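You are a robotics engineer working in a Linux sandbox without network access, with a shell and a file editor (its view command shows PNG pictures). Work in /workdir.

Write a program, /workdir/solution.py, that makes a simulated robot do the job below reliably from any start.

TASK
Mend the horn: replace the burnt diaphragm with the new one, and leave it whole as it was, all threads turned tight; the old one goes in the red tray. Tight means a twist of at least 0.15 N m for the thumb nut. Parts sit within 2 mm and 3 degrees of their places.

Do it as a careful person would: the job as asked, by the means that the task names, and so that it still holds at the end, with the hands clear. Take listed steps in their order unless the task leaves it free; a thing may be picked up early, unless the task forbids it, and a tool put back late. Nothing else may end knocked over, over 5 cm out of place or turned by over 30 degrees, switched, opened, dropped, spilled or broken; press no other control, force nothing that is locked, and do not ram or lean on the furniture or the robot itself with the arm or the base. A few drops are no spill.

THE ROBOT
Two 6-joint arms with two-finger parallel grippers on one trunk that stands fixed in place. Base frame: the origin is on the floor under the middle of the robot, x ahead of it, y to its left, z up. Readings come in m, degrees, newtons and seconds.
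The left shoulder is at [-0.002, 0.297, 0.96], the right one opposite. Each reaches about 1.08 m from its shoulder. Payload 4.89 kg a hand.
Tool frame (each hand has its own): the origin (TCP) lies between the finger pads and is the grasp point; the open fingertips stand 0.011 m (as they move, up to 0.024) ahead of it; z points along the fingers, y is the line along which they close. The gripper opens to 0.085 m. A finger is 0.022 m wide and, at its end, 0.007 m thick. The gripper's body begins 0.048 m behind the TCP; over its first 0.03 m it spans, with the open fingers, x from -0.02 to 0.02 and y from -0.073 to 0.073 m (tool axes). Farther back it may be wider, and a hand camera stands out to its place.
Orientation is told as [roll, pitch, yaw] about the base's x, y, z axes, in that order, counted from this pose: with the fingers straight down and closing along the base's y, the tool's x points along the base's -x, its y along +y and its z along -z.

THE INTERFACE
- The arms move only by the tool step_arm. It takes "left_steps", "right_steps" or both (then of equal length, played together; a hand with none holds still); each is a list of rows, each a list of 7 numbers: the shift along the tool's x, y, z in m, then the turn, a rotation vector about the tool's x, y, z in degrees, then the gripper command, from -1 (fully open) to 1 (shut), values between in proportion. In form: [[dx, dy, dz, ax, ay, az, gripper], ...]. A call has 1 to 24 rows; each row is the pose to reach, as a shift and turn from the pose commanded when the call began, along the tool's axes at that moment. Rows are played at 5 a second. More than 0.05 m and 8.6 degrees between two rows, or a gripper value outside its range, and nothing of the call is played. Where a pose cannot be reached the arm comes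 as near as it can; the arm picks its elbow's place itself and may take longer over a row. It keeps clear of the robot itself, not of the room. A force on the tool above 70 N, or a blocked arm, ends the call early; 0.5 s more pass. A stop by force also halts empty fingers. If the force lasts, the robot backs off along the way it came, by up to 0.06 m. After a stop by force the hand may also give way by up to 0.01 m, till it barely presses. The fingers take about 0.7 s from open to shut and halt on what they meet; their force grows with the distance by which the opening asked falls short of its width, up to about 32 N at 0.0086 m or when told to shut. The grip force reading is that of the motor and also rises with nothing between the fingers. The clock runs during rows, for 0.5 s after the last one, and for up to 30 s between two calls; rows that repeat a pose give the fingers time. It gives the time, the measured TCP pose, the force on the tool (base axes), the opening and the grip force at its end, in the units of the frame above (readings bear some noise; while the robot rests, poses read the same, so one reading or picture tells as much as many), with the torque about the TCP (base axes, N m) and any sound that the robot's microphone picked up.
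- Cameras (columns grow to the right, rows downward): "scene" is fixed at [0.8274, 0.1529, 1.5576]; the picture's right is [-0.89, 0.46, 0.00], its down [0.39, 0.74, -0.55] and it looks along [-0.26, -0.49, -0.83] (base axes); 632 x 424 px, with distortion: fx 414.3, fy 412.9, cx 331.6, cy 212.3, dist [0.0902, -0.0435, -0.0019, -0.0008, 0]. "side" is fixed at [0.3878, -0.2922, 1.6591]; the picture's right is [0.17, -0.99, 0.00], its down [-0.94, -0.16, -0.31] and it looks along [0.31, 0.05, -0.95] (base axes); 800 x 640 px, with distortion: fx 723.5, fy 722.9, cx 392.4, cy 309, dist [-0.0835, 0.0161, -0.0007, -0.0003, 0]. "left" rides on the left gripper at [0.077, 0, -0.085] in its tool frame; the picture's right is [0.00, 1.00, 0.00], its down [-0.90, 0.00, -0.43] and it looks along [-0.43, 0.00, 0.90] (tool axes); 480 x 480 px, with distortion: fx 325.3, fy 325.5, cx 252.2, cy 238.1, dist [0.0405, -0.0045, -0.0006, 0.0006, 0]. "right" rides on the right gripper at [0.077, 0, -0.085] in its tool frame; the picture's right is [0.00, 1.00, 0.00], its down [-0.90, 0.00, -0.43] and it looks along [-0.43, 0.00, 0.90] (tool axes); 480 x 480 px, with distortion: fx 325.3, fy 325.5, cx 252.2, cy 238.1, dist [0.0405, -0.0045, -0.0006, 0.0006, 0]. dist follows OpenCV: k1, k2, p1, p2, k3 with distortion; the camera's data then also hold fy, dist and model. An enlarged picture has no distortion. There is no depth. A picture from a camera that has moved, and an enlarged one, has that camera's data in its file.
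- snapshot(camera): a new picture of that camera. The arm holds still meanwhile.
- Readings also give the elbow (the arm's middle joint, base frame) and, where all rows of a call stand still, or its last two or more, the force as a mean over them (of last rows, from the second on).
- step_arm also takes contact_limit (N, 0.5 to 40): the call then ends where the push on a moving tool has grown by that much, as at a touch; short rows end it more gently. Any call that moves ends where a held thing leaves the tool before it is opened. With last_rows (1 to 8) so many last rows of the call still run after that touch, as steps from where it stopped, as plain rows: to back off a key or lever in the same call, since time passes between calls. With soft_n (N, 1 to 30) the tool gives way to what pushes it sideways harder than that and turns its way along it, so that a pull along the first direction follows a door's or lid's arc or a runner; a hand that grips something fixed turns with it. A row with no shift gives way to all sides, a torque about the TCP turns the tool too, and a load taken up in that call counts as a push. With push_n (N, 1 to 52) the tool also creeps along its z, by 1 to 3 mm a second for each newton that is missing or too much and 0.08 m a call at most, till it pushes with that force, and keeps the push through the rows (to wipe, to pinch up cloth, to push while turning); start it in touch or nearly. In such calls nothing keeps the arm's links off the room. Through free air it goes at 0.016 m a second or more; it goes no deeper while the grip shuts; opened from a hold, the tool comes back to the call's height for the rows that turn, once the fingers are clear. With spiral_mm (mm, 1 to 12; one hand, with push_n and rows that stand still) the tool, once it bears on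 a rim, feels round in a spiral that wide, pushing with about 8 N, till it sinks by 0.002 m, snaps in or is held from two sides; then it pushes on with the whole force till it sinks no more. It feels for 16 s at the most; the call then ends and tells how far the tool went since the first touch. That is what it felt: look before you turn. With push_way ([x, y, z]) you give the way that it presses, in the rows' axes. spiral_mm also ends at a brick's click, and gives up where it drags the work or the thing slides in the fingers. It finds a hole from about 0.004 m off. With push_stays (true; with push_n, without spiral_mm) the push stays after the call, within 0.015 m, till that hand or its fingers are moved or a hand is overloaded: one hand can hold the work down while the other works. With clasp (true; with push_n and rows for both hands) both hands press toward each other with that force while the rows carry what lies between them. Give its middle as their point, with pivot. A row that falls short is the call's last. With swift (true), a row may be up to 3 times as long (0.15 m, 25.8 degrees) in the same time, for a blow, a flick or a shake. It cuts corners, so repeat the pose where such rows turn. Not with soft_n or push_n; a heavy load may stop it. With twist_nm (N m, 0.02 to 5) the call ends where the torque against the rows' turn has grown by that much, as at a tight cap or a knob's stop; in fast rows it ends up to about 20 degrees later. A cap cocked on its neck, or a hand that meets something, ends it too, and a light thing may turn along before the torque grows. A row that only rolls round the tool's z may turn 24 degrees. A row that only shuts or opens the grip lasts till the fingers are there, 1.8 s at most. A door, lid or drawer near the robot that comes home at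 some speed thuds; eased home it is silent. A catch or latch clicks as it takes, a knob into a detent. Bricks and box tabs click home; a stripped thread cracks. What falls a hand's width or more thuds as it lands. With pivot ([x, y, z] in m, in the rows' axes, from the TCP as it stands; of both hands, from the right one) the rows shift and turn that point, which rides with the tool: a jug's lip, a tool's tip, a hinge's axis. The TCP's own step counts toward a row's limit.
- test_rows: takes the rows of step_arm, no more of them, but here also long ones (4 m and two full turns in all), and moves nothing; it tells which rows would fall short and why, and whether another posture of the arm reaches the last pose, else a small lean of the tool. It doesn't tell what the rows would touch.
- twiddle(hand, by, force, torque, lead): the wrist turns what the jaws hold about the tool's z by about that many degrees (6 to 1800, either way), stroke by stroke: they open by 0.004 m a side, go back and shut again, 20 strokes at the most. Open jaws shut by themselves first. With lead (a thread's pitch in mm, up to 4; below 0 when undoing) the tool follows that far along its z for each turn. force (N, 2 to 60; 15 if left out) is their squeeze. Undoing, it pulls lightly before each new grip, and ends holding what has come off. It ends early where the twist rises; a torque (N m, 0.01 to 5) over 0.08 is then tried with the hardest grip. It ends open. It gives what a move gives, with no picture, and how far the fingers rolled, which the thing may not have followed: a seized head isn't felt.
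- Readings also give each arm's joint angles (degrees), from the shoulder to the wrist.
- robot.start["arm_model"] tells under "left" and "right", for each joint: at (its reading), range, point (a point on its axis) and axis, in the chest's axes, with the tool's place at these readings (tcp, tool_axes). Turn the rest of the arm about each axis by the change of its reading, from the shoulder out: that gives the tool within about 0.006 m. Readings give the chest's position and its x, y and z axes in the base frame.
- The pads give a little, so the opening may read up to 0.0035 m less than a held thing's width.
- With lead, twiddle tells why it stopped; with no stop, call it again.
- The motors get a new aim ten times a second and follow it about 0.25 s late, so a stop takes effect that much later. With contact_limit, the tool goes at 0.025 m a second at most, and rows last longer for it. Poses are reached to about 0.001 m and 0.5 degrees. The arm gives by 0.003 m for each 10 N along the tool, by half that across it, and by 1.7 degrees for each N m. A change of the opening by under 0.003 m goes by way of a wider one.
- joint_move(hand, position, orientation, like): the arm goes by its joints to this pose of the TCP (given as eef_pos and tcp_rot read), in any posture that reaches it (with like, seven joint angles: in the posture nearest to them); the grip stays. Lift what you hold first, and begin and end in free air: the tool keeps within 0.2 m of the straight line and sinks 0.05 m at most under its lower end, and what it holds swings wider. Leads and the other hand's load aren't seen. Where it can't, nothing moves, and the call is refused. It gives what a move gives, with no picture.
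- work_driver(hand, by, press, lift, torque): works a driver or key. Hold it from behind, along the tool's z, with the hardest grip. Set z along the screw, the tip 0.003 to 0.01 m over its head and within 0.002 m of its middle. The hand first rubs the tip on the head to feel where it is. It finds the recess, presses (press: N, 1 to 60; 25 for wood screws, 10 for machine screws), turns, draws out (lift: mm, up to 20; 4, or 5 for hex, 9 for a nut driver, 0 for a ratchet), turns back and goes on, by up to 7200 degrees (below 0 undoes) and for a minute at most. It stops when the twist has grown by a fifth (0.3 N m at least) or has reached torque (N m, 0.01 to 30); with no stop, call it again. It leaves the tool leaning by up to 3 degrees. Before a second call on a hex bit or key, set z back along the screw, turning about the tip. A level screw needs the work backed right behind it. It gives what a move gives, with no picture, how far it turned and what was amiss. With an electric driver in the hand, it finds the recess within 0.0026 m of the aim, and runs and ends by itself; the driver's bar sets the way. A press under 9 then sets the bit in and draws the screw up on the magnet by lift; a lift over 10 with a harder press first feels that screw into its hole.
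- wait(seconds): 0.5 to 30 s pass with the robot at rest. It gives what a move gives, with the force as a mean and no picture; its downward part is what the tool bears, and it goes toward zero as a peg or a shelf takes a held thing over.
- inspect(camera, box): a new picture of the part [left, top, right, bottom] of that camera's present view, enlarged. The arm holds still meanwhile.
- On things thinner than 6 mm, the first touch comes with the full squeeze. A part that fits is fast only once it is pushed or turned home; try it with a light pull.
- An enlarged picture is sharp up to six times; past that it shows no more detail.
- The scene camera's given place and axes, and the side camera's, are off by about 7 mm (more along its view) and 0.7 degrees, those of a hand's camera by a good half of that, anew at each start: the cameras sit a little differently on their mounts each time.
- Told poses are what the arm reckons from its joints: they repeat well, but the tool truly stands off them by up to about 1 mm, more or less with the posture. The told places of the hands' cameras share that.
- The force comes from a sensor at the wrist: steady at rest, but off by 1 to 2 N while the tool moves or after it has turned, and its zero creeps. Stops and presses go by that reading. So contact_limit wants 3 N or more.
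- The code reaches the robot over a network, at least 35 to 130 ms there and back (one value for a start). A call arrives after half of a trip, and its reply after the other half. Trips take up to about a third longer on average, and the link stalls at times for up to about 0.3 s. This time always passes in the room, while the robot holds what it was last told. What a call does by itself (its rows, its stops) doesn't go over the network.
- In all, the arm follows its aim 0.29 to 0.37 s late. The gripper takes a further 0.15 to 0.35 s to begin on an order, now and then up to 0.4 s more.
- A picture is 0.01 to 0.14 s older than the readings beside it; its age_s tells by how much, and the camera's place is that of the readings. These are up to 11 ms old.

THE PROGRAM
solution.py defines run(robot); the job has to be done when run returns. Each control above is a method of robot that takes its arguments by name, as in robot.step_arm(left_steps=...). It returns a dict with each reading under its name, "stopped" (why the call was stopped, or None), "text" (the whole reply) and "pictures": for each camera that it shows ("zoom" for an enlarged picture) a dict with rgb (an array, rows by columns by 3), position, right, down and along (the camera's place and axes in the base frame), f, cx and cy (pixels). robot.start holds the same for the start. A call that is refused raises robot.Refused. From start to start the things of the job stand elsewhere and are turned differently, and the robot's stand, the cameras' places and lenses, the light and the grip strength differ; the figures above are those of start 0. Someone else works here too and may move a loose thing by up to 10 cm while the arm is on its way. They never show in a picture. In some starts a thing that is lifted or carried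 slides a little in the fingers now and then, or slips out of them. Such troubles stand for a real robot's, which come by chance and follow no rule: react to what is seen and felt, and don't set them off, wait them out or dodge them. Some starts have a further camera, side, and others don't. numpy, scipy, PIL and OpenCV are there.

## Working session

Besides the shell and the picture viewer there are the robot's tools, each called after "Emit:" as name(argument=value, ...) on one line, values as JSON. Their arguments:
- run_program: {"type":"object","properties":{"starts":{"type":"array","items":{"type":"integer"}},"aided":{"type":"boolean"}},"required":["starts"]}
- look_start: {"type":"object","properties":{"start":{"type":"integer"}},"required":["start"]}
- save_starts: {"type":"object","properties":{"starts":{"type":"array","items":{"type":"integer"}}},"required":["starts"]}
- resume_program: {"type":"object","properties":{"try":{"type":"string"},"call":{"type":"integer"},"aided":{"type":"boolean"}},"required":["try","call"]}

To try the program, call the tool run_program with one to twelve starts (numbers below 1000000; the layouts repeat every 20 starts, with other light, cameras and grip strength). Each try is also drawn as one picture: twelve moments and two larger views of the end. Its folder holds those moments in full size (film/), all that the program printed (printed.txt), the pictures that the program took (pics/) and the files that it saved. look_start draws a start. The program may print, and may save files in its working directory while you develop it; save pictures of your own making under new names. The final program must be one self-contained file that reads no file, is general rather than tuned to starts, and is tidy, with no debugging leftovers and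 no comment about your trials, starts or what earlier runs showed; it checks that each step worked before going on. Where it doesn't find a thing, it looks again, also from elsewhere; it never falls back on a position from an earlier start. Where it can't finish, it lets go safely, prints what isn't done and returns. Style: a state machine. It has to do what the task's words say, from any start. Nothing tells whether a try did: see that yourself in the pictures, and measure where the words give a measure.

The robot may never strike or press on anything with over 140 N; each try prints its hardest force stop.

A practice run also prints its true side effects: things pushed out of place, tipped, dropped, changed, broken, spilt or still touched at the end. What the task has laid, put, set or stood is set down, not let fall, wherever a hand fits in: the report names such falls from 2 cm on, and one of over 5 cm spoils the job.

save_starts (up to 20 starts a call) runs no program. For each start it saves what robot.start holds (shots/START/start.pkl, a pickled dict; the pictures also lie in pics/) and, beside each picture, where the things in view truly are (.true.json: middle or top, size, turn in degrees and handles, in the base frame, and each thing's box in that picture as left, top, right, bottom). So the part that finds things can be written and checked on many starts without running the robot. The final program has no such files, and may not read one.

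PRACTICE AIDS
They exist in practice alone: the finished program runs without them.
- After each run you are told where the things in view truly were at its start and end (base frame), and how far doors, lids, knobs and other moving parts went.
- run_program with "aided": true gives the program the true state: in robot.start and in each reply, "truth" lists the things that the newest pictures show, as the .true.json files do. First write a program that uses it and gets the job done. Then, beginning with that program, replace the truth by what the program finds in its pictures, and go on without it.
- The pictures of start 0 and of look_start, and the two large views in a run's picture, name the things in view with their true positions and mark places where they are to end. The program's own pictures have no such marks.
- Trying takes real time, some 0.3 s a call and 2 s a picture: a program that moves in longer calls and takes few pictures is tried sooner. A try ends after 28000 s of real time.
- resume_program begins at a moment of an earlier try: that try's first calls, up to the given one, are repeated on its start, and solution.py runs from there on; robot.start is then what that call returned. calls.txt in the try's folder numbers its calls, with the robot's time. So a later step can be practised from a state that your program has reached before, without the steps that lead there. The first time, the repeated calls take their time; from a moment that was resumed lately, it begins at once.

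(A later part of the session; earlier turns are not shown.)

Emit:
run_program(starts=[1,2,3,4,9,14])

```text
start 1: the program ran to its end; ended at 652 s after 297 calls; force stops 0; side effects: none; picture: runs/014_start1/film.png
truly, at the start (base frame, m): horn driver middle [0.82, -0.279, 0.76], turned -109.0 degrees; new diaphragm middle [0.685, -0.032, 0.729], turned -143.0 degrees; back cover middle [0.82, -0.279, 0.794], turned -109.0 degrees; thumb nut middle [0.833, -0.239, 0.803], turned -109.0 degrees; thumb nut middle [0.806, -0.319, 0.803], turned -109.0 degrees; tray top [0.855, -0.476, 0.724], turned -77.0 degrees; electric cross screwdriver middle [0.767, 0.214, 0.879], turned 0.0 degrees; way bar (green end pushed in: it drives in; red: o middle [0.767, 0.209, 0.828], slid to 0.005 (shut -0.005, open 0.005); electric cross screwdriver shaft middle [0.767, 0.215, 0.775], turned to 0.0 degrees (shut 0.0, open 360.0); cross screwdriver middle [0.851, 0.215, 0.821], turned 0.0 degrees; woofer screw middle [0.625, 0.309, 0.742], turned -90.0 degrees; tool block middle [0.81, 0.215, 0.755], turned 0.0 degrees; dome tweeter middle [0.708, 0.312, 0.734], turned -90.0 degrees
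truly, at the end (base frame, m): horn driver middle [0.82, -0.279, 0.76], turned -109.0 degrees; new diaphragm middle [0.821, -0.279, 0.787], turned -109.0 degrees; back cover middle [0.82, -0.279, 0.794], turned -109.0 degrees; thumb nut middle [0.834, -0.239, 0.803], turned 144.0 degrees; thumb nut middle [0.806, -0.319, 0.803], turned -85.0 degrees; burnt diaphragm middle [0.855, -0.476, 0.733], turned -167.0 degrees; tray top [0.855, -0.476, 0.724], turned -77.0 degrees; leaflet middle [1.057, -0.258, 0.853], turned -88.0 degrees; red tray middle [0.855, -0.476, 0.732], turned -77.0 degrees
truly, parts that move: way bar (green end pushed in: it drives in; red: o slides from -5 (shut) to 5 (open) mm: 5 at the start, 5 to 5 on the way, 5 at the end; electric cross screwdriver shaft turns from 0 (shut) to 360 (open) degrees: 0 at the start, 0 to 0 on the way, 0 at the end
|-0.1 -0.1 y-66.2) tight (0.5 0.4 43.6|-0.1 -0.1 y-66.2) 1.00 free (0.8 0.4 43.3|-0.1 0.1 y-66.2) 1.00 #26
   touch -0.50 xy off [-0.  -0.1] [-0.4, 0.4, -0.3] 
== 14 tighten the first nut t=425.1 calls=199
   nut on stud (806.0 -318.8 790.6|0.0 0.0 y-108.4) 0.98 off seat [-0.2  -0.45  5.54] #27
   stroke (806.0 -318.5 833.0|0.1 0.3 y-159.8) [-4.2, 2.2, -3.9] [-0.13, -0.62, -0.18] 0.02 False 
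   stroke (806.7 -318.6 831.9|0.2 0.1 y-159.9) [-2.4, 3.9, -3.6] [-0.12, -0.72, -0.15] 0.02 False 
   stroke (806.5 -318.6 831.4|0.1 0.1 y-160.0) [-1.8, 4.3, -4.0] [-0.11, -0.67, -0.16] 0.02 False 
   stroke (806.3 -318.5 830.0|0.1 0.0 y-159.9) [-1.9, 4.7, -3.8] [-0.2, -0.63, -0.16] 0.02 False 
   stroke (806.4 -318.6 829.3|0.1 0.1 y-160.0) [-2.3, 4.5, -4.0] [-0.16, -0.65, -0.19] 0.02 False 
   stroke (805.7 -318.9 828.4|0.1 0.0 y-157.4) [-3.6, 2.7, -4.2] [-0.11, -0.61, -0.32] 0.02 True 
   twists -0.05 [0.   0.   0.   0.07 0.07 0.09 0.09 0.1  0.12 0.13 0.14 0.15 0.17 0.17
 0.18 0.19 0.19 0.2  0.21 0.24] 
   nut on stud (805.6 -318.4 785.9|0.0 0.0 y-108.4) 0.98 off seat [-0.59  0.    0.88] #28
== 15 start the second nut t=528.0 calls=243
   measure thumb nut 2 (663.1 -294.8 718.1|0.0 0.0 y44.3) 1.00 #29
   horn (819.6 -278.9 718.0|0.0 0.0 y-108.8) 0.79 0.81 #30
   stud [-0.04 -0.21 -0.  ] 0.81 
   hold thumb nut 2 expected (0.0 0.0 43.3|0.2 -0.2 y30.8) tight (0.0 0.2 43.2|0.2 -0.2 y30.8) 1.00 free (0.3 0.1 42.7|0.3 -0.3 y30.8) 0.98 #31
   touch -0.80 xy off [-0.3 -0.2] [0.0, -0.3, 0.1] 
== 16 tighten the second nut t=561.1 calls=261
   nut on stud (833.4 -239.4 790.4|0.0 0.0 y-108.8) 0.98 off seat [ 0.32 -0.27  5.35] #32
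   stroke (833.4 -239.3 832.9|-0.0 0.3 y-154.1) [-3.7, 2.5, -4.0] [-0.18, -0.65, -0.17] 0.02 False 
   stroke (833.3 -239.2 832.1|0.0 0.1 y-154.0) [-3.9, 2.1, -4.0] [-0.14, -0.65, -0.15] 0.02 False 
   stroke (833.4 -239.2 830.6|-0.1 0.2 y-154.0) [-3.4, 1.7, -3.7] [0.06, -0.47, -0.18] 0.02 False 
   stroke (833.2 -239.4 829.9|0.0 0.1 y-153.8) [-4.1, 1.8, -4.1] [-0.12, -0.67, -0.14] 0.02 False 
   stroke (833.3 -239.0 828.9|0.0 0.1 y-154.0) [-3.9, 1.5, -4.3] [0.1, -0.53, -0.16] 0.02 False 
   stroke (833.5 -238.8 828.3|-0.2 0.2 y-142.7) [-4.0, 2.4, -4.2] [-0.04, -0.64, -0.22] 0.02 True 
   twists -0.07 [0.   0.07 0.13 0.19 0.2  0.22 0.25 0.26] 
   nut on stud (833.5 -239.3 785.0|0.0 0.0 y-108.8) 0.98 off seat [ 0.38 -0.18 -0.03] #33
== 17 look the horn over t=646.8 calls=293
   horn (819.6 -279.1 718.1|0.0 0.0 y-108.8) 0.76 0.92 #34
The horn is mended.

start 2: the program ran to its end; ended at 502 s after 270 calls; force stops 0; side effects: none; picture: runs/014_start2/film.png
truly, at the start (base frame, m): horn driver middle [0.626, 0.324, 0.76], turned -93.0 degrees; new diaphragm middle [0.884, 0.356, 0.729], turned -54.0 degrees; back cover middle [0.626, 0.324, 0.794], turned -93.0 degrees; thumb nut middle [0.628, 0.366, 0.803], turned -93.0 degrees; thumb nut middle [0.624, 0.282, 0.803], turned -93.0 degrees; tray top [0.832, 0.22, 0.724], turned -28.0 degrees; electric cross screwdriver middle [0.391, 0.694, 0.879], turned 45.0 degrees; way bar (green end pushed in: it drives in; red: o middle [0.394, 0.69, 0.828], slid to 0.005 (shut -0.005, open 0.005); cross screwdriver middle [0.45, 0.754, 0.821], turned 45.0 degrees; electric cross screwdriver shaft middle [0.391, 0.694, 0.775], turned to 0.0 degrees (shut 0.0, open 360.0); tool block middle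 [0.421, 0.725, 0.755], turned 45.0 degrees; dome tweeter middle [0.28, 0.721, 0.734], turned -45.0 degrees; woofer screw middle [0.223, 0.66, 0.742], turned -45.0 degrees
truly, at the end (base frame, m): horn driver middle [0.626, 0.324, 0.76], turned -93.0 degrees; back cover middle [0.625, 0.324, 0.794], turned -92.0 degrees; thumb nut middle [0.698, 0.472, 0.736], turned 126.0 degrees; thumb nut middle [0.837, 0.338, 0.732], turned -138.0 degrees; burnt diaphragm middle [0.832, 0.22, 0.733], turned -118.0 degrees; tray top [0.832, 0.22, 0.724], turned -28.0 degrees; sanding disc middle [0.605, -0.662, 0.94], turned to 0.0 degrees (shut 0.0, open 360.0); red tray middle [0.832, 0.22, 0.732], turned -28.0 degrees; sander switch middle [0.548, -0.657, 0.815], turned to -12.0 degrees (shut -12.0, open 12.0)
truly, parts that move: way bar (green end pushed in: it drives in; red: o slides from -5 (shut) to 5 (open) mm: 5 at the start, 5 to 5 on the way, 5 at the end; electric cross screwdriver shaft turns from 0 (shut) to 360 (open) degrees: 0 at the start, 0 to 0 on the way, 0 at the end; sanding disc turns from 0 (shut) to 360 (open) degrees: 0 at the start, 0 to 0 on the way, 0 at the end; sander switch turns from -12 (shut) to 12 (open) degrees: -12 at the start, -12 to -12 on the way, -12 at the end
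0.4 28.6|-0.3 -0.1 y19.6) 0.90 free (0.1 0.4 28.8|-0.3 -0.4 y19.6) 0.89 #16
   touch 0.10 xy off [-0.  -0.1] [0.5, 0.1, 0.6] 
   measure new diaphragm (626.6 324.6 777.9|0.0 -0.0 y-92.9) 1.00 #17
== 12 seat the cover t=322.7 calls=148
   measure back cover (570.1 504.5 720.2|0.0 0.0 y-156.9) 0.99 #18
   horn (625.8 324.5 720.0|0.0 -0.0 y-92.7) 1.00 0.98 #19
   hold back cover expected (0.2 0.0 27.3|0.0 0.0 y179.9) tight (0.4 0.0 27.4|0.0 -0.0 y179.9) 0.95 free (0.4 0.0 27.5|-0.0 -0.1 y179.9) 0.95 #20
   touch 0.20 xy off [-0.2 -0.4] [0.6, 0.2, -0.2] 
   horn (625.6 324.5 720.3|0.0 -0.0 y-92.3) 0.94 0.94 #21
== 13 start the first nut t=350.5 calls=166
   measure thumb nut 1 (780.8 377.2 719.9|0.0 0.0 y73.0) 0.04 #22
   measure thumb nut 1 (839.4 349.8 719.9|0.0 0.0 y73.0) 0.33 #23
   measure thumb nut 1 (819.1 355.2 719.9|0.0 0.0 y73.0) 0.30 #24
   measure thumb nut 1 (834.2 336.0 719.9|0.0 0.0 y73.0) 0.24 #25
   measure thumb nut 1 (692.0 461.5 719.9|0.0 0.0 y73.0) 0.18 #26
While trying to start the first nut: the thumb nut 1 was not found
   REPLY ['chest position: [0.0002, 0.0001, 0.96]', 'chest axes: [[1.0, 0.0, -0.0001], [0.0, 1.0, 0.0], [0.0001, 0.0, 1.0]]'] 0.0384 calls 201
== 13 start the first nut t=401.7 calls=201
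   measure thumb nut 1 (785.3 376.5 719.9|0.0 0.0 y73.0) 0.07 #27
   measure thumb nut 1 (839.9 350.0 719.9|0.0 0.0 y73.0) 0.28 #28
   measure thumb nut 1 (817.4 357.8 719.9|0.0 0.0 y73.0) 0.30 #29
   measure thumb nut 1 (832.3 335.7 719.9|0.0 0.0 y73.0) 0.20 #30
   measure thumb nut 1 (690.1 464.6 719.9|0.0 0.0 y73.0) 0.20 #31
While trying to start the first nut: the thumb nut 1 was not found
   REPLY ['chest position: [0.0001, 0.0002, 0.96]', 'chest axes: [[1.0, -0.0001, 0.0], [0.0001, 1.0, -0.0001], [0.0, 0.0001, 1.0]]'] 0.0384 calls 235
== 13 start the first nut t=451.3 calls=235
   measure thumb nut 1 (789.7 374.9 719.9|0.0 0.0 y73.0) 0.02 #32
   measure thumb nut 1 (836.7 339.4 719.9|0.0 0.0 y73.0) 0.24 #33
   measure thumb nut 1 (818.7 355.0 719.9|0.0 0.0 y73.0) 0.39 #34
   measure thumb nut 1 (831.9 335.8 719.9|0.0 0.0 y73.0) 0.26 #35
   measure thumb nut 1 (689.8 464.3 719.9|0.0 0.0 y73.0) 0.16 #36
While trying to start the first nut: the thumb nut 1 was not found
   REPLY ['chest position: [0.0001, 0.0001, 0.96]', 'chest axes: [[1.0, -0.0001, 0.0], [0.0001, 1.0, -0.0001], [0.0, 0.0001, 1.0]]'] 0.0384 calls 269
Not done: start the first nut; tighten the first nut; start the second nut; tighten the second nut; look the horn over

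start 3: the program ran to its end; ended at 612 s after 282 calls; force stops 0; side effects: none; picture: runs/014_start3/film.png
truly, at the start (base frame, m): horn driver middle [0.719, -0.129, 0.76], turned -77.0 degrees; new diaphragm middle [0.806, 0.022, 0.729], turned 49.0 degrees; back cover middle [0.719, -0.129, 0.794], turned -77.0 degrees; thumb nut middle [0.71, -0.088, 0.803], turned -77.0 degrees; thumb nut middle [0.729, -0.17, 0.803], turned -77.0 degrees; tray top [0.705, -0.427, 0.724], turned -75.0 degrees; electric cross screwdriver middle [0.717, 0.264, 0.879], turned 0.0 degrees; way bar (green end pushed in: it drives in; red: o middle [0.717, 0.259, 0.828], slid to 0.005 (shut -0.005, open 0.005); electric cross screwdriver shaft middle [0.717, 0.265, 0.775], turned to 0.0 degrees (shut 0.0, open 360.0); cross screwdriver middle [0.801, 0.265, 0.821], turned 0.0 degrees; red tray middle [0.705, -0.427, 0.732], turned -75.0 degrees; tool block middle [0.76, 0.265, 0.755], turned 0.0 degrees; woofer screw middle [0.575, 0.359, 0.742], turned -90.0 degrees; dome tweeter middle [0.658, 0.362, 0.734], turned -90.0 degrees
truly, at the end (base frame, m): horn driver middle [0.719, -0.129, 0.76], turned -77.0 degrees; new diaphragm middle [0.719, -0.129, 0.787], turned -49.0 degrees; back cover middle [0.719, -0.129, 0.794], turned -77.0 degrees; thumb nut middle [0.709, -0.088, 0.803], turned -143.0 degrees; thumb nut middle [0.729, -0.17, 0.803], turned -62.0 degrees; burnt diaphragm middle [0.704, -0.427, 0.733], turned 15.0 degrees; tray top [0.705, -0.427, 0.724], turned -75.0 degrees; leaflet middle [1.021, -0.242, 0.853], turned -80.0 degrees; red tray middle [0.705, -0.427, 0.732], turned -75.0 degrees; electric cross screwdriver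 middle [0.717, 0.264, 0.879], turned 0.0 degrees; way bar (green end pushed in: it drives in; red: o middle [0.717, 0.259, 0.828], slid to 0.005 (shut -0.005, open 0.005); woofer screw middle [0.575, 0.359, 0.742], turned -90.0 degrees
truly, parts that move: way bar (green end pushed in: it drives in; red: o slides from -5 (shut) to 5 (open) mm: 5 at the start, 5 to 5 on the way, 5 at the end; electric cross screwdriver shaft turns from 0 (shut) to 360 (open) degrees: 0 at the start, 0 to 0 on the way, 0 at the end
|-0.4 -0.1 y-71.7) tight (-0.7 0.3 43.1|-0.4 -0.1 y-71.7) 0.96 free (-0.7 0.3 42.9|-0.3 -0.2 y-71.7) 0.96 #24
   touch -0.70 xy off [-0.3 -0.2] [0.6, 0.1, 0.2] 
== 14 tighten the first nut t=388.5 calls=182
   nut on stud (728.6 -170.1 791.8|0.0 0.0 y-76.2) 0.96 off seat [-0.26 -0.6   5.36] #25
   stroke (728.4 -170.2 833.7|0.0 0.1 y-147.8) [-0.1, 9.3, -7.6] [-1.23, 0.06, -0.1] 0.02 False 
   stroke (728.7 -170.0 833.0|-0.1 0.0 y-147.7) [-0.6, 9.3, -7.2] [-1.24, -0.03, -0.09] 0.02 False 
   stroke (728.8 -169.9 832.3|-0.1 -0.1 y-147.7) [-0.4, 8.8, -6.8] [-1.2, 0.03, -0.09] 0.02 False 
   stroke (728.7 -169.6 831.2|-0.1 -0.1 y-147.8) [-0.4, 8.9, -7.0] [-1.24, 0.02, -0.08] 0.02 False 
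   stroke (728.9 -169.8 830.2|-0.1 -0.1 y-147.7) [-0.4, 8.9, -6.4] [-1.27, 0.03, -0.11] 0.02 False 
   stroke (728.9 -170.1 829.5|0.0 0.0 y-131.6) [0.5, 8.9, -6.8] [-1.23, 0.14, -0.42] 0.02 True 
   twists -0.04 [0.01 0.05 0.08 0.08 0.08 0.08 0.12 0.17 0.17 0.18 0.18 0.19 0.19 0.21
 0.26 0.28] 
   nut on stud (728.4 -169.7 786.7|0.0 0.0 y-76.2) 1.00 off seat [-0.45 -0.22  0.29] #26
== 15 start the second nut t=482.7 calls=222
   measure thumb nut 2 (767.6 -280.8 719.4|0.0 0.0 y65.5) 1.00 #27
   horn (718.9 -129.2 719.6|0.0 0.0 y-76.5) 0.84 0.81 #28
   stud [ 0.1  0.1 -0. ] 0.83 
   hold thumb nut 2 expected (-0.0 0.0 43.5|-0.2 -0.1 y-34.6) tight (-0.8 0.3 43.4|-0.2 -0.1 y-34.6) 0.96 free (-0.4 0.3 42.9|-0.2 -0.1 y-34.6) 0.96 #29
   touch -0.70 xy off [-0.4 -0. ] [0.3, 0.9, -0.1] 
== 16 tighten the second nut t=513.8 calls=239
   nut on stud (709.5 -88.3 791.7|0.0 0.0 y-76.5) 1.00 off seat [0.47 0.07 5.29] #30
   stroke (709.9 -87.9 834.1|0.1 -0.1 y-141.2) [0.8, 11.5, -6.9] [-1.23, 0.0, -0.11] 0.02 False 
   stroke (709.6 -88.3 833.2|-0.1 0.0 y-140.8) [-0.1, 8.3, -7.0] [-1.18, 0.06, -0.08] 0.02 False 
   stroke (709.7 -87.9 832.2|0.2 -0.1 y-141.0) [0.7, 10.6, -6.9] [-1.15, 0.04, -0.08] 0.02 False 
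   stroke (709.8 -88.1 831.2|0.1 0.1 y-141.3) [1.7, 10.8, -6.8] [-1.13, 0.2, -0.1] 0.02 False 
   stroke (709.8 -88.0 830.6|0.1 -0.0 y-141.1) [0.3, 11.5, -7.0] [-1.28, -0.02, -0.09] 0.02 False 
   stroke (709.2 -88.5 829.5|0.1 -0.1 y-123.9) [-0.2, 8.1, -7.1] [-1.11, 0.04, -0.43] 0.02 True 
   twists -0.05 [0.04 0.04 0.06 0.07 0.08 0.08 0.14 0.17 0.17 0.18 0.2  0.2  0.21 0.26
 0.28] 
   nut on stud (709.4 -88.3 786.4|0.0 0.0 y-76.5) 1.00 off seat [0.31 0.13 0.03] #31
== 17 look the horn over t=606.8 calls=278
   horn (718.9 -128.8 719.2|0.0 0.0 y-76.7) 0.80 0.96 #32
The horn is mended.

start 4: the program ran to its end; ended at 505 s after 256 calls; force stops 1, the hardest at 94 N; side effects: tw tools tipped; tw tools pz was pushed out of place; tw tools power was pushed out of place; tw tools was pushed out of place; picture: runs/014_start4/film.png
truly, at the start (base frame, m): horn driver middle [0.518, 0.393, 0.76], turned -8.0 degrees; new diaphragm middle [0.571, 0.633, 0.729], turned 100.0 degrees; back cover middle [0.518, 0.393, 0.794], turned -8.0 degrees; thumb nut middle [0.477, 0.399, 0.803], turned -8.0 degrees; thumb nut middle [0.56, 0.387, 0.803], turned -8.0 degrees; tray top [0.694, 0.205, 0.724], turned -55.0 degrees; electric cross screwdriver middle [0.25, 0.694, 0.879], turned 45.0 degrees; way bar (green end pushed in: it drives in; red: o middle [0.253, 0.69, 0.828], slid to 0.005 (shut -0.005, open 0.005); cross screwdriver middle [0.308, 0.754, 0.821], turned 45.0 degrees; electric cross screwdriver shaft middle [0.249, 0.694, 0.775], turned to 0.0 degrees (shut 0.0, open 360.0); tool block middle [0.279, 0.725, 0.755], turned 45.0 degrees; red tray middle [0.694, 0.205, 0.732], turned -55.0 degrees
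truly, at the end (base frame, m): horn driver middle [0.518, 0.393, 0.76], turned -8.0 degrees; back cover middle [0.518, 0.394, 0.794], turned -8.0 degrees; thumb nut middle [0.567, 0.541, 0.736], turned -148.0 degrees; burnt diaphragm middle [0.694, 0.206, 0.733], turned 43.0 degrees; tray top [0.695, 0.205, 0.724], turned -55.0 degrees; sanding disc middle [0.464, -0.662, 0.94], turned to 0.0 degrees (shut 0.0, open 360.0); red tray middle [0.695, 0.205, 0.732], turned -55.0 degrees; rough maple brace middle [0.509, -0.41, 0.765], turned -127.0 degrees; disc sander middle [0.421, -0.742, 0.885], turned -135.0 degrees
truly, parts that move: way bar (green end pushed in: it drives in; red: o slides from -5 (shut) to 5 (open) mm: 5 at the start, 5 to 5 on the way, 5 at the end; electric cross screwdriver shaft turns from 0 (shut) to 360 (open) degrees: 0 at the start, 0 to 0.1 on the way, 0.1 at the end; sanding disc turns from 0 (shut) to 360 (open) degrees: 0 at the start, 0 to 0 on the way, 0 at the end
0 y-9.0) 1.00 1.00 #19
   hold back cover expected (-0.0 0.0 26.6|-0.0 0.1 y0.2) tight (-0.2 0.6 26.9|-0.0 0.1 y0.2) 0.96 free (-0.2 0.6 26.9|-0.1 0.2 y0.2) 0.96 #20
   touch 0.30 xy off [-0.1 -0. ] [0.0, 0.0, -0.1] 
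   horn (518.0 394.2 719.7|0.0 -0.0 y-9.7) 0.91 0.89 #21
== 13 start the first nut t=348.3 calls=164
   measure thumb nut 1 (491.2 237.5 719.3|0.0 0.0 y131.1) 1.00 #22
   horn (518.2 394.5 719.1|0.0 -0.0 y-8.9) 0.27 0.95 #23
   horn (517.6 395.2 719.3|0.0 -0.0 y-9.7) 0.99 0.87 #24
   horn (517.9 394.8 719.2|0.0 -0.0 y-9.6) 0.36 0.94 #25
   horn (517.5 395.2 719.6|0.0 -0.0 y-9.7) 0.94 0.79 #26
   horn (518.1 394.4 719.2|0.0 -0.0 y-9.0) 0.33 0.89 #27
   SOUND 190 heard: thud
While trying to start the first nut: stopped in row 1 (left hand): the held thing left the tool; the commanded pose is now the measured one
   REPLY ['chest axes: [[1.0, -0.0001, 0.0], [0.0001, 1.0, -0.0001], [0.0, 0.0001, 1.0]]', 'stopped in row 1 (left hand): the held thing left the tool; the commanded pose is now the measured one'] 0.0 calls 192
== 13 start the first nut t=399.1 calls=192
   measure thumb nut 1 (446.7 604.9 719.2|0.0 0.0 y-178.2) 0.00 #28
   measure thumb nut 1 (405.7 695.0 719.2|0.0 0.0 y-178.2) 0.38 #29
   measure thumb nut 1 (392.8 702.8 719.2|0.0 0.0 y-178.2) 0.27 #30
While trying to start the first nut: stopped in row 3 (left hand): the force on the tool passed its limit at 94 N (the readings are from after the stop); the commanded pose is now the measured one
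   REPLY ['stops so far: 1, the hardest at 94 N', 'stopped in row 3 (left hand): the force on the tool passed its limit at 94 N (the readings are from after the stop); the commanded pose is now the measured one'] 0.0716 calls 215
== 13 start the first nut t=433.8 calls=215
   measure thumb nut 1 (443.5 604.3 719.2|0.0 0.0 y-178.2) 0.05 #31
   measure thumb nut 1 (400.3 709.0 719.2|0.0 0.0 y-178.2) 0.25 #32
   measure thumb nut 1 (399.9 715.1 719.3|0.0 0.0 y-178.2) 0.20 #33
   measure thumb nut 1 (398.8 719.9 719.2|0.0 0.0 y-178.2) 0.24 #34
   measure thumb nut 1 (400.2 715.1 719.3|0.0 0.0 y-178.2) 0.21 #35
   measure thumb nut 1 (559.1 531.8 719.3|0.0 0.0 y-178.2) 0.07 #36
While trying to start the first nut: the thumb nut 1 was not found
   REPLY ['chest axes: [[1.0, 0.0, 0.0], [0.0, 1.0, -0.0001], [0.0, 0.0001, 1.0]]', 'stops so far: 1, the hardest at 94 N'] 0.0385 calls 255
Not done: start the first nut; tighten the first nut; start the second nut; tighten the second nut; look the horn over

start 9: the program ran to its end; ended at 583 s after 263 calls; force stops 0; side effects: none; picture: runs/014_start9/film.png
truly, at the start (base frame, m): horn driver middle [0.851, 0.171, 0.76], turned -4.0 degrees; new diaphragm middle [0.771, 0.374, 0.729], turned 177.0 degrees; back cover middle [0.851, 0.171, 0.794], turned -4.0 degrees; thumb nut middle [0.809, 0.175, 0.803], turned -4.0 degrees; thumb nut middle [0.893, 0.168, 0.803], turned -4.0 degrees; tray top [0.994, 0.043, 0.724], turned -39.0 degrees; electric cross screwdriver middle [0.532, 0.552, 0.879], turned 45.0 degrees; way bar (green end pushed in: it drives in; red: o middle [0.536, 0.549, 0.828], slid to 0.005 (shut -0.005, open 0.005); cross screwdriver middle [0.591, 0.613, 0.821], turned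 45.0 degrees; electric cross screwdriver shaft middle [0.532, 0.553, 0.775], turned to 0.0 degrees (shut 0.0, open 360.0); tool block middle [0.562, 0.583, 0.755], turned 45.0 degrees
truly, at the end (base frame, m): horn driver middle [0.851, 0.171, 0.76], turned -4.0 degrees; new diaphragm middle [0.851, 0.171, 0.787], turned 166.0 degrees; back cover middle [0.851, 0.171, 0.794], turned -4.0 degrees; thumb nut middle [0.809, 0.174, 0.803], turned 8.0 degrees; thumb nut middle [0.893, 0.168, 0.803], turned 49.0 degrees; burnt diaphragm middle [0.984, 0.047, 0.733], turned -13.0 degrees; tray top [0.994, 0.043, 0.724], turned -39.0 degrees; red tray middle [0.994, 0.043, 0.732], turned -39.0 degrees; leaflet middle [1.043, 0.379, 0.853], turned -44.0 degrees
truly, parts that move: way bar (green end pushed in: it drives in; red: o slides from -5 (shut) to 5 (open) mm: 5 at the start, 5 to 5 on the way, 5 at the end; electric cross screwdriver shaft turns from 0 (shut) to 360 (open) degrees: 0 at the start, 0 to 0 on the way, 0 at the end
01  0.  ] 0.94 
   hold thumb nut 1 expected (-0.1 0.0 43.6|-0.0 0.1 y-27.4) tight (2.4 0.1 43.7|-0.0 0.1 y-27.4) 0.71 free (0.7 0.1 46.3|-0.0 0.3 y-27.4) 1.00 #24
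   SLID (0.6 0.1 46.4|-0.0 0.3 y-27.4) 1.00 #25
   touch -0.90 xy off [0.  0.4] [-0.3, -0.3, 0.6] 
== 14 tighten the first nut t=384.4 calls=184
   nut on stud (808.9 173.9 792.6|-0.0 -0.0 y175.3) 1.00 off seat [-0.04 -0.14  5.11] #26
   stroke (809.1 174.3 834.8|0.0 0.0 y-167.1) [-10.3, 3.3, -6.0] [-0.37, -1.94, -0.11] 0.02 False 
   stroke (808.6 174.5 833.9|0.0 0.0 y-166.9) [-14.1, 3.7, -7.3] [-0.48, -2.04, -0.1] 0.02 False 
   stroke (809.1 174.3 833.3|0.0 0.0 y-167.0) [-10.3, 4.5, -6.5] [-0.48, -2.02, -0.1] 0.02 False 
   stroke (809.1 174.2 832.1|-0.0 0.1 y-166.7) [-13.1, 3.6, -6.3] [-0.5, -1.88, -0.11] 0.02 False 
   stroke (808.5 174.2 831.4|0.1 0.0 y-167.0) [-14.0, 4.9, -5.8] [-0.58, -1.99, -0.1] 0.02 False 
   stroke (808.6 174.0 830.2|0.1 0.0 y-153.1) [-13.0, 3.4, -6.0] [-0.38, -1.89, -0.46] 0.02 True 
   twists -0.05 [0.26 0.33] 
   nut on stud (809.1 173.9 787.2|-0.0 -0.0 y175.3) 1.00 off seat [ 0.14 -0.07 -0.35] #27
== 15 start the second nut t=460.2 calls=210
   measure thumb nut 2 (851.6 322.2 720.5|0.0 0.0 y-15.7) 0.98 #28
   horn (850.7 170.4 720.4|-0.0 -0.0 y176.0) 0.78 0.90 #29
   stud [ 0.16 -0.07 -0.  ] 0.90 
   hold thumb nut 2 expected (-0.6 0.0 43.3|0.1 -0.1 y-57.2) tight (0.8 0.3 43.3|0.1 -0.1 y-57.2) 1.00 free (0.8 0.3 43.5|0.1 0.2 y-57.2) 1.00 #30
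   touch -0.30 xy off [ 0.3 -0.2] [-0.9, 0.3, 0.3] 
== 16 tighten the second nut t=496.1 calls=229
   nut on stud (892.7 167.7 792.8|-0.0 -0.0 y176.0) 1.00 off seat [0.1  0.2  5.25] #31
   stroke (892.9 167.8 835.3|0.1 0.0 y-166.3) [-13.9, 4.0, -6.5] [-0.46, -1.97, -0.11] 0.02 False 
   stroke (892.7 167.8 834.3|-0.0 0.1 y-166.4) [-13.9, 4.4, -6.0] [-0.55, -1.99, -0.09] 0.02 False 
   stroke (892.9 167.7 833.3|0.1 0.0 y-166.4) [-13.6, 4.1, -6.5] [-0.53, -1.93, -0.1] 0.02 False 
   stroke (892.9 167.8 832.7|0.1 0.0 y-166.3) [-13.1, 3.8, -6.7] [-0.54, -1.96, -0.11] 0.02 False 
   stroke (893.0 167.9 830.9|-0.1 -0.0 y-166.3) [-14.4, 3.3, -5.9] [-0.42, -2.07, -0.12] 0.02 False 
   stroke (892.6 167.8 830.4|-0.1 0.0 y-146.1) [-13.2, 2.7, -5.8] [-0.32, -1.93, -0.34] 0.02 True 
   twists -0.05 [0.08 0.1  0.1  0.14 0.24 0.27] 
   nut on stud (892.7 167.6 787.7|-0.0 -0.0 y176.0) 0.98 off seat [0.11 0.1  0.15] #32
== 17 look the horn over t=578.1 calls=259
   horn (851.0 170.2 720.6|-0.0 -0.0 y175.9) 0.78 0.78 #33
The horn is mended.

start 14: the program ran to its end; ended at 591 s after 272 calls; force stops 0; side effects: none; picture: runs/014_start14/film.png
truly, at the start (base frame, m): horn driver middle [0.76, -0.156, 0.76], turned -139.0 degrees; new diaphragm middle [0.889, 0.074, 0.729], turned 53.0 degrees; back cover middle [0.76, -0.156, 0.794], turned -139.0 degrees; thumb nut middle [0.792, -0.128, 0.803], turned -139.0 degrees; thumb nut middle [0.729, -0.183, 0.803], turned -139.0 degrees; tray top [0.72, -0.381, 0.724], turned -114.0 degrees; electric cross screwdriver middle [0.817, 0.264, 0.879], turned 0.0 degrees; red tray middle [0.72, -0.381, 0.732], turned -114.0 degrees; way bar (green end pushed in: it drives in; red: o middle [0.817, 0.259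, 0.828], slid to 0.005 (shut -0.005, open 0.005); woofer screw middle [0.675, 0.359, 0.742], turned -90.0 degrees; electric cross screwdriver shaft middle [0.817, 0.265, 0.775], turned to 0.0 degrees (shut 0.0, open 360.0); woofer screw middle [0.675, 0.393, 0.742], turned -90.0 degrees; cross screwdriver middle [0.901, 0.265, 0.821], turned 0.0 degrees; dome tweeter middle [0.758, 0.362, 0.734], turned -90.0 degrees; screw block middle [0.675, 0.41, 0.73], turned -90.0 degrees; tool block middle [0.86, 0.265, 0.755], turned 0.0 degrees
truly, at the end (base frame, m): horn driver middle [0.761, -0.156, 0.76], turned -139.0 degrees; new diaphragm middle [0.761, -0.156, 0.787], turned 25.0 degrees; back cover middle [0.761, -0.156, 0.794], turned -139.0 degrees; thumb nut middle [0.792, -0.128, 0.803], turned 175.0 degrees; thumb nut middle [0.729, -0.183, 0.803], turned -122.0 degrees; burnt diaphragm middle [0.718, -0.382, 0.733], turned 155.0 degrees; tray top [0.72, -0.381, 0.724], turned -114.0 degrees; red tray middle [0.72, -0.381, 0.732], turned -114.0 degrees; leaflet middle [1.134, -0.185, 0.853], turned -82.0 degrees; electric cross screwdriver middle [0.817, 0.264, 0.879], turned 0.0 degrees
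truly, parts that move: way bar (green end pushed in: it drives in; red: o slides from -5 (shut) to 5 (open) mm: 5 at the start, 5 to 5 on the way, 5 at the end; electric cross screwdriver shaft turns from 0 (shut) to 360 (open) degrees: 0 at the start, 0 to 0 on the way, 0 at the end
-155.1 720.4|-0.0 -0.0 y-138.9) 0.99 0.85 #26
   stud [-0.45  0.22  0.  ] 0.92 
   hold thumb nut 1 expected (0.1 0.0 44.0|0.3 0.1 y-10.1) tight (-0.0 -0.2 44.0|0.3 0.1 y-10.1) 1.00 free (0.2 -0.1 44.0|0.1 0.5 y-10.1) 1.00 #27
   touch -0.50 xy off [ 0.3 -0.1] [-0.1, 0.4, 0.2] 
== 14 tighten the first nut t=400.7 calls=198
   nut on stud (728.7 -182.8 792.4|-0.0 -0.0 y-138.9) 1.00 off seat [-0.37 -0.16  5.38] #28
   stroke (728.8 -182.8 835.3|0.1 -0.2 y-148.8) [12.0, 11.9, 7.8] [-1.87, 1.88, -0.07] 0.02 False 
   stroke (728.7 -183.0 834.3|0.0 0.0 y-148.6) [12.9, 12.2, 7.4] [-1.92, 2.0, -0.06] 0.02 False 
   stroke (728.8 -182.8 833.7|0.1 -0.1 y-148.6) [12.9, 11.8, 6.8] [-1.85, 1.99, -0.08] 0.02 False 
   stroke (728.8 -182.8 832.6|0.1 0.1 y-148.8) [13.3, 11.8, 7.3] [-1.87, 2.06, -0.07] 0.02 False 
   stroke (728.8 -182.6 831.7|0.0 0.1 y-148.6) [12.9, 11.5, 7.9] [-1.82, 1.97, -0.07] 0.02 False 
   stroke (728.7 -182.6 830.9|0.2 -0.1 y-131.0) [13.1, 11.5, 7.0] [-1.8, 1.98, -0.34] 0.02 True 
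   twists -0.05 [0.22 0.27 0.29] 
   nut on stud (728.5 -182.4 787.6|-0.0 -0.0 y-138.9) 1.00 off seat [-0.56  0.3   0.57] #29
== 15 start the second nut t=478.9 calls=225
   measure thumb nut 2 (648.6 -254.2 720.0|0.0 0.0 y10.6) 1.00 #30
   horn (760.6 -155.3 719.8|-0.0 -0.0 y-138.1) 0.97 0.91 #31
   stud [ 0.08 -0.02 -0.  ] 0.91 
   hold thumb nut 2 expected (0.6 0.0 43.8|0.1 0.1 y53.1) tight (0.3 -0.3 43.7|0.1 0.1 y53.1) 1.00 free (0.6 -0.2 43.3|0.1 0.2 y53.1) 1.00 #32
   touch -0.60 xy off [-0.2 -0.1] [-0.5, 0.0, 0.2] 
== 16 tighten the second nut t=509.2 calls=242
   nut on stud (792.3 -127.6 792.7|-0.0 -0.0 y-138.1) 0.98 off seat [ 0.39 -0.34  5.68] #33
   stroke (792.6 -127.5 835.3|0.1 0.1 y-145.8) [13.3, 11.6, 7.3] [-1.85, 2.01, -0.07] 0.02 False 
   stroke (791.9 -127.9 834.9|-0.1 0.1 y-145.8) [12.1, 8.8, 7.7] [-1.87, 1.98, -0.07] 0.02 False 
   stroke (792.3 -127.6 833.8|0.1 0.1 y-145.7) [13.2, 11.8, 7.4] [-1.86, 2.0, -0.06] 0.02 False 
   stroke (792.7 -127.4 833.4|0.0 0.0 y-145.8) [13.1, 11.0, 9.9] [-1.82, 1.94, -0.05] 0.02 False 
   stroke (792.1 -127.9 831.8|-0.1 0.1 y-145.7) [12.1, 9.1, 7.6] [-1.83, 2.0, -0.06] 0.02 False 
   stroke (792.5 -127.5 831.3|0.1 -0.1 y-133.5) [12.3, 11.5, 8.1] [-1.85, 1.87, -0.38] 0.02 True 
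   twists -0.02 [0.29 0.33] 
   nut on stud (792.0 -127.1 787.3|-0.0 -0.0 y-138.1) 1.00 off seat [0.15 0.21 0.27] #34
== 17 look the horn over t=585.7 calls=268
   horn (760.9 -155.2 720.0|-0.0 -0.0 y-138.1) 0.84 0.87 #35
The horn is mended.
```

```bash
cd /workdir
for s in 2 4; do echo "#### $s"; grep -v "stroke" runs/014_start$s/printed.txt | cut -c1-190 | head -62; done
```

```text
#### 2
== 0 find the horn t=0 calls=0
== 1 calibrate the hand camera t=11.0 calls=5
   mount [-3.74  3.25 -3.77  0.45 -0.29 -0.17] (626.1 324.5 719.9|0.0 0.0 y-92.8) 0.83 #1
== 2 survey the bench t=25.3 calls=15
   survey (882.9 356.3 719.9|0.0 0.0 y0.0) [0.83366376 0.22007489 0.71992003] [(array([0.88286376, 0.35627489, 0.71992003]), 0.8978750109672546), (array([0.76226376, 0.58667489, 0.71992003])
== 3 undo the first nut t=35.0 calls=21
   nut on stud (624.1 282.2 787.4|0.0 0.0 y-92.8) 0.98 off seat [ 0.08 -0.35  0.44] #2
== 4 set the first nut aside t=120.7 calls=43
   hold thumb nut 1 expected (0.2 0.0 43.5|0.0 0.5 y-66.2) tight (0.6 0.1 43.6|0.0 0.5 y-66.2) 1.00 free (0.1 0.2 44.2|-0.0 0.2 y-66.2) 1.00 #3
   touch 1.00 xy off [0.1 0. ] [-0.2, 0.3, 0.5] 
   measure thumb nut 1 (782.9 376.8 719.9|0.0 0.0 y73.0) 1.00 #4
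== 5 undo the second nut t=136.1 calls=54
   nut on stud (628.1 366.2 787.1|0.0 0.0 y-92.8) 1.00 off seat [-0.02 -0.18  0.16] #5
== 6 set the second nut aside t=217.4 calls=77
   hold thumb nut 2 expected (-0.1 0.0 43.3|-0.1 0.2 y-57.5) tight (-0.1 0.5 43.4|-0.1 0.2 y-57.5) 0.98 free (-0.2 0.5 43.6|-0.0 0.3 y-57.5) 0.98 #6
   touch 0.50 xy off [-0.1  0.1] [0.3, 0.4, 0.4] 
   measure thumb nut 2 (698.2 472.7 719.9|0.0 0.0 y73.5) 1.00 #7
== 7 lift the cover t=233.0 calls=88
   horn (626.1 324.8 720.0|0.0 0.0 y-92.7) 0.93 0.88 #8
== 8 set the cover aside t=246.8 calls=96
   hold back cover expected (-0.4 0.0 26.8|-0.0 -0.1 y-179.5) tight (-0.0 0.5 26.7|-0.0 -0.1 y-179.5) 0.97 free (0.0 0.5 26.6|0.0 -0.0 y-179.6) 0.97 #9
   touch 0.30 xy off [0.8 0.6] [0.6, 0.4, 0.1] 
   measure back cover (570.0 504.9 720.2|0.0 0.0 y-156.9) 0.99 #10
== 9 lift the burnt diaphragm t=260.7 calls=107
   horn (626.0 324.6 719.8|0.0 -0.0 y-92.7) 0.96 0.93 #11
== 10 put the burnt diaphragm in the tray t=275.1 calls=115
   hold burnt diaphragm expected (0.2 0.0 28.6|0.0 0.2 y180.0) tight (0.2 0.6 28.7|0.0 0.2 y180.0) 0.87 free (0.1 0.6 28.8|0.0 0.3 y180.0) 0.87 #12
   touch -0.00 xy off [0.3 0.2] [-0.1, 0.1, 1.1] 
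   measure burnt diaphragm (832.8 220.5 723.9|0.0 0.0 y-0.0) 0.99 #13
== 11 seat the new diaphragm t=293.4 calls=127
   measure new diaphragm (884.1 357.2 720.0|0.0 0.0 y-0.0) 0.99 #14
   horn (626.1 324.6 720.0|0.0 -0.0 y-92.9) 0.99 0.94 #15
   hold new diaphragm expected (0.1 0.0 28.6|-0.3 -0.1 y19.6) tight (0.3 0.4 28.6|-0.3 -0.1 y19.6) 0.90 free (0.1 0.4 28.8|-0.3 -0.4 y19.6) 0.89 #16
   touch 0.10 xy off [-0.  -0.1] [0.5, 0.1, 0.6] 
   measure new diaphragm (626.6 324.6 777.9|0.0 -0.0 y-92.9) 1.00 #17
== 12 seat the cover t=322.7 calls=148
   measure back cover (570.1 504.5 720.2|0.0 0.0 y-156.9) 0.99 #18
   horn (625.8 324.5 720.0|0.0 -0.0 y-92.7) 1.00 0.98 #19
   hold back cover expected (0.2 0.0 27.3|0.0 0.0 y179.9) tight (0.4 0.0 27.4|0.0 -0.0 y179.9) 0.95 free (0.4 0.0 27.5|-0.0 -0.1 y179.9) 0.95 #20
   touch 0.20 xy off [-0.2 -0.4] [0.6, 0.2, -0.2] 
   horn (625.6 324.5 720.3|0.0 -0.0 y-92.3) 0.94 0.94 #21
== 13 start the first nut t=350.5 calls=166
   measure thumb nut 1 (780.8 377.2 719.9|0.0 0.0 y73.0) 0.04 #22
   measure thumb nut 1 (839.4 349.8 719.9|0.0 0.0 y73.0) 0.33 #23
   measure thumb nut 1 (819.1 355.2 719.9|0.0 0.0 y73.0) 0.30 #24
   measure thumb nut 1 (834.2 336.0 719.9|0.0 0.0 y73.0) 0.24 #25
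   measure thumb nut 1 (692.0 461.5 719.9|0.0 0.0 y73.0) 0.18 #26
While trying to start the first nut: the thumb nut 1 was not found
   REPLY ['chest position: [0.0002, 0.0001, 0.96]', 'chest axes: [[1.0, 0.0, -0.0001], [0.0, 1.0, 0.0], [0.0001, 0.0, 1.0]]'] 0.0384 calls 201
== 13 start the first nut t=401.7 calls=201
   measure thumb nut 1 (785.3 376.5 719.9|0.0 0.0 y73.0) 0.07 #27
   measure thumb nut 1 (839.9 350.0 719.9|0.0 0.0 y73.0) 0.28 #28
   measure thumb nut 1 (817.4 357.8 719.9|0.0 0.0 y73.0) 0.30 #29
   measure thumb nut 1 (832.3 335.7 719.9|0.0 0.0 y73.0) 0.20 #30
   measure thumb nut 1 (690.1 464.6 719.9|0.0 0.0 y73.0) 0.20 #31
While trying to start the first nut: the thumb nut 1 was not found
   REPLY ['chest position: [0.0001, 0.0002, 0.96]', 'chest axes: [[1.0, -0.0001, 0.0], [0.0001, 1.0, -0.0001], [0.0, 0.0001, 1.0]]'] 0.0384 calls 235
== 13 start the first nut t=451.3 calls=235
   measure thumb nut 1 (789.7 374.9 719.9|0.0 0.0 y73.0) 0.02 #32
   measure thumb nut 1 (836.7 339.4 719.9|0.0 0.0 y73.0) 0.24 #33
   measure thumb nut 1 (818.7 355.0 719.9|0.0 0.0 y73.0) 0.39 #34
   measure thumb nut 1 (831.9 335.8 719.9|0.0 0.0 y73.0) 0.26 #35
#### 4
== 0 find the horn t=0 calls=0
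== 1 calibrate the hand camera t=10.4 calls=5
   mount [ 4.85 -4.79 -6.58  0.3  -0.12  1.02] (518.5 393.8 719.2|0.0 -0.0 y-9.1) 0.84 #1
== 2 survey the bench t=25.5 calls=15
   survey (570.1 630.8 719.2|0.0 0.0 y0.0) [0.69485597 0.2053698  0.71924765] [(array([0.57005597, 0.6307698 , 0.71924765]), 0.9416253566741943), (array([0.81845597, 0.7045698 , 0.71924765])
== 3 undo the first nut t=35.2 calls=21
   nut on stud (559.8 387.6 786.7|0.0 -0.0 y-9.1) 1.00 off seat [-0.09  0.4   0.46] #2
== 4 set the first nut aside t=114.6 calls=41
   hold thumb nut 1 expected (0.0 0.0 43.5|0.4 0.1 y-138.0) tight (0.3 0.3 43.6|0.4 0.1 y-138.0) 0.98 free (-0.2 0.4 44.0|0.2 -0.1 y-138.0) 1.00 #3
   touch 0.80 xy off [ 0.1 -0.3] [-0.1, 0.3, 0.3] 
   measure thumb nut 1 (491.4 237.6 719.3|0.0 0.0 y131.1) 1.00 #4
== 5 undo the second nut t=131.4 calls=52
   nut on stud (476.5 399.4 786.6|0.0 -0.0 y-9.1) 1.00 off seat [-0.46 -0.99  0.36] #5
== 6 set the second nut aside t=213.1 calls=75
   hold thumb nut 2 expected (0.3 0.0 43.4|0.1 0.2 y-133.8) tight (0.3 0.2 43.5|0.1 0.2 y-133.8) 1.00 free (-0.0 0.2 44.0|0.0 0.5 y-133.8) 0.98 #6
   touch 0.90 xy off [ 0.5 -0.2] [0.0, 0.1, 0.6] 
   measure thumb nut 2 (567.5 542.2 719.3|0.0 0.0 y161.4) 1.00 #7
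== 7 lift the cover t=229.4 calls=86
   horn (518.5 394.0 719.6|0.0 -0.0 y-8.9) 0.93 0.89 #8
== 8 set the cover aside t=243.6 calls=94
   hold back cover expected (-0.1 0.0 27.2|-0.0 -0.2 y0.1) tight (-0.3 0.4 27.0|0.0 -0.2 y0.2) 0.96 free (-0.2 0.4 26.9|-0.1 -0.2 y0.2) 0.96 #9
   touch 0.40 xy off [0.7 0.1] [-0.1, 0.2, -0.3] 
   measure back cover (703.0 425.9 719.8|0.0 -0.0 y11.8) 0.99 #10
== 9 lift the burnt diaphragm t=257.7 calls=105
   horn (518.2 393.7 719.4|0.0 -0.0 y-9.0) 0.97 0.93 #11
== 10 put the burnt diaphragm in the tray t=272.2 calls=113
   hold burnt diaphragm expected (0.1 0.0 28.2|0.1 0.1 y0.2) tight (-0.0 0.4 28.0|0.1 0.1 y0.2) 0.89 free (0.1 0.4 27.9|-0.0 0.1 y0.2) 0.90 #12
   touch 5.40 xy off [ 0.2 -0.2] [0.4, 0.1, 0.9] 
   measure burnt diaphragm (694.7 206.4 723.2|0.0 0.0 y0.0) 1.00 #13
== 11 seat the new diaphragm t=289.4 calls=125
   measure new diaphragm (571.6 634.1 719.3|0.0 0.0 y-0.0) 1.00 #14
   horn (518.5 393.9 719.4|0.0 -0.0 y-8.9) 0.96 1.00 #15
   hold new diaphragm expected (-0.2 0.0 28.2|-0.0 -0.1 y36.2) tight (0.1 0.6 28.1|-0.0 -0.1 y36.2) 0.96 free (0.1 0.6 28.0|-0.1 -0.1 y36.2) 0.96 #16
   touch 0.50 xy off [0.1 0.3] [0.4, 0.0, 0.4] 
   measure new diaphragm (518.7 394.4 777.3|0.0 -0.0 y-8.9) 1.00 #17
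== 12 seat the cover t=320.6 calls=146
   measure back cover (702.8 425.9 719.8|0.0 -0.0 y11.9) 0.99 #18
   horn (518.4 394.5 719.5|0.0 -0.0 y-9.0) 1.00 1.00 #19
   hold back cover expected (-0.0 0.0 26.6|-0.0 0.1 y0.2) tight (-0.2 0.6 26.9|-0.0 0.1 y0.2) 0.96 free (-0.2 0.6 26.9|-0.1 0.2 y0.2) 0.96 #20
   touch 0.30 xy off [-0.1 -0. ] [0.0, 0.0, -0.1] 
   horn (518.0 394.2 719.7|0.0 -0.0 y-9.7) 0.91 0.89 #21
== 13 start the first nut t=348.3 calls=164
   measure thumb nut 1 (491.2 237.5 719.3|0.0 0.0 y131.1) 1.00 #22
   horn (518.2 394.5 719.1|0.0 -0.0 y-8.9) 0.27 0.95 #23
   horn (517.6 395.2 719.3|0.0 -0.0 y-9.7) 0.99 0.87 #24
   horn (517.9 394.8 719.2|0.0 -0.0 y-9.6) 0.36 0.94 #25
   horn (517.5 395.2 719.6|0.0 -0.0 y-9.7) 0.94 0.79 #26
   horn (518.1 394.4 719.2|0.0 -0.0 y-9.0) 0.33 0.89 #27
   SOUND 190 heard: thud
While trying to start the first nut: stopped in row 1 (left hand): the held thing left the tool; the commanded pose is now the measured one
   REPLY ['chest axes: [[1.0, -0.0001, 0.0], [0.0001, 1.0, -0.0001], [0.0, 0.0001, 1.0]]', 'stopped in row 1 (left hand): the held thing left the tool; the commanded pose is now the measured
== 13 start the first nut t=399.1 calls=192
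   measure thumb nut 1 (446.7 604.9 719.2|0.0 0.0 y-178.2) 0.00 #28
   measure thumb nut 1 (405.7 695.0 719.2|0.0 0.0 y-178.2) 0.38 #29
   measure thumb nut 1 (392.8 702.8 719.2|0.0 0.0 y-178.2) 0.27 #30
While trying to start the first nut: stopped in row 3 (left hand): the force on the tool passed its limit at 94 N (the readings are from after the stop); the commanded pose is now the measur
   REPLY ['stops so far: 1, the hardest at 94 N', 'stopped in row 3 (left hand): the force on the tool passed its limit at 94 N (the readings are from after the stop); the commanded pose is 
== 13 start the first nut t=433.8 calls=215
   measure thumb nut 1 (443.5 604.3 719.2|0.0 0.0 y-178.2) 0.05 #31
   measure thumb nut 1 (400.3 709.0 719.2|0.0 0.0 y-178.2) 0.25 #32
   measure thumb nut 1 (399.9 715.1 719.3|0.0 0.0 y-178.2) 0.20 #33
   measure thumb nut 1 (398.8 719.9 719.2|0.0 0.0 y-178.2) 0.24 #34
```

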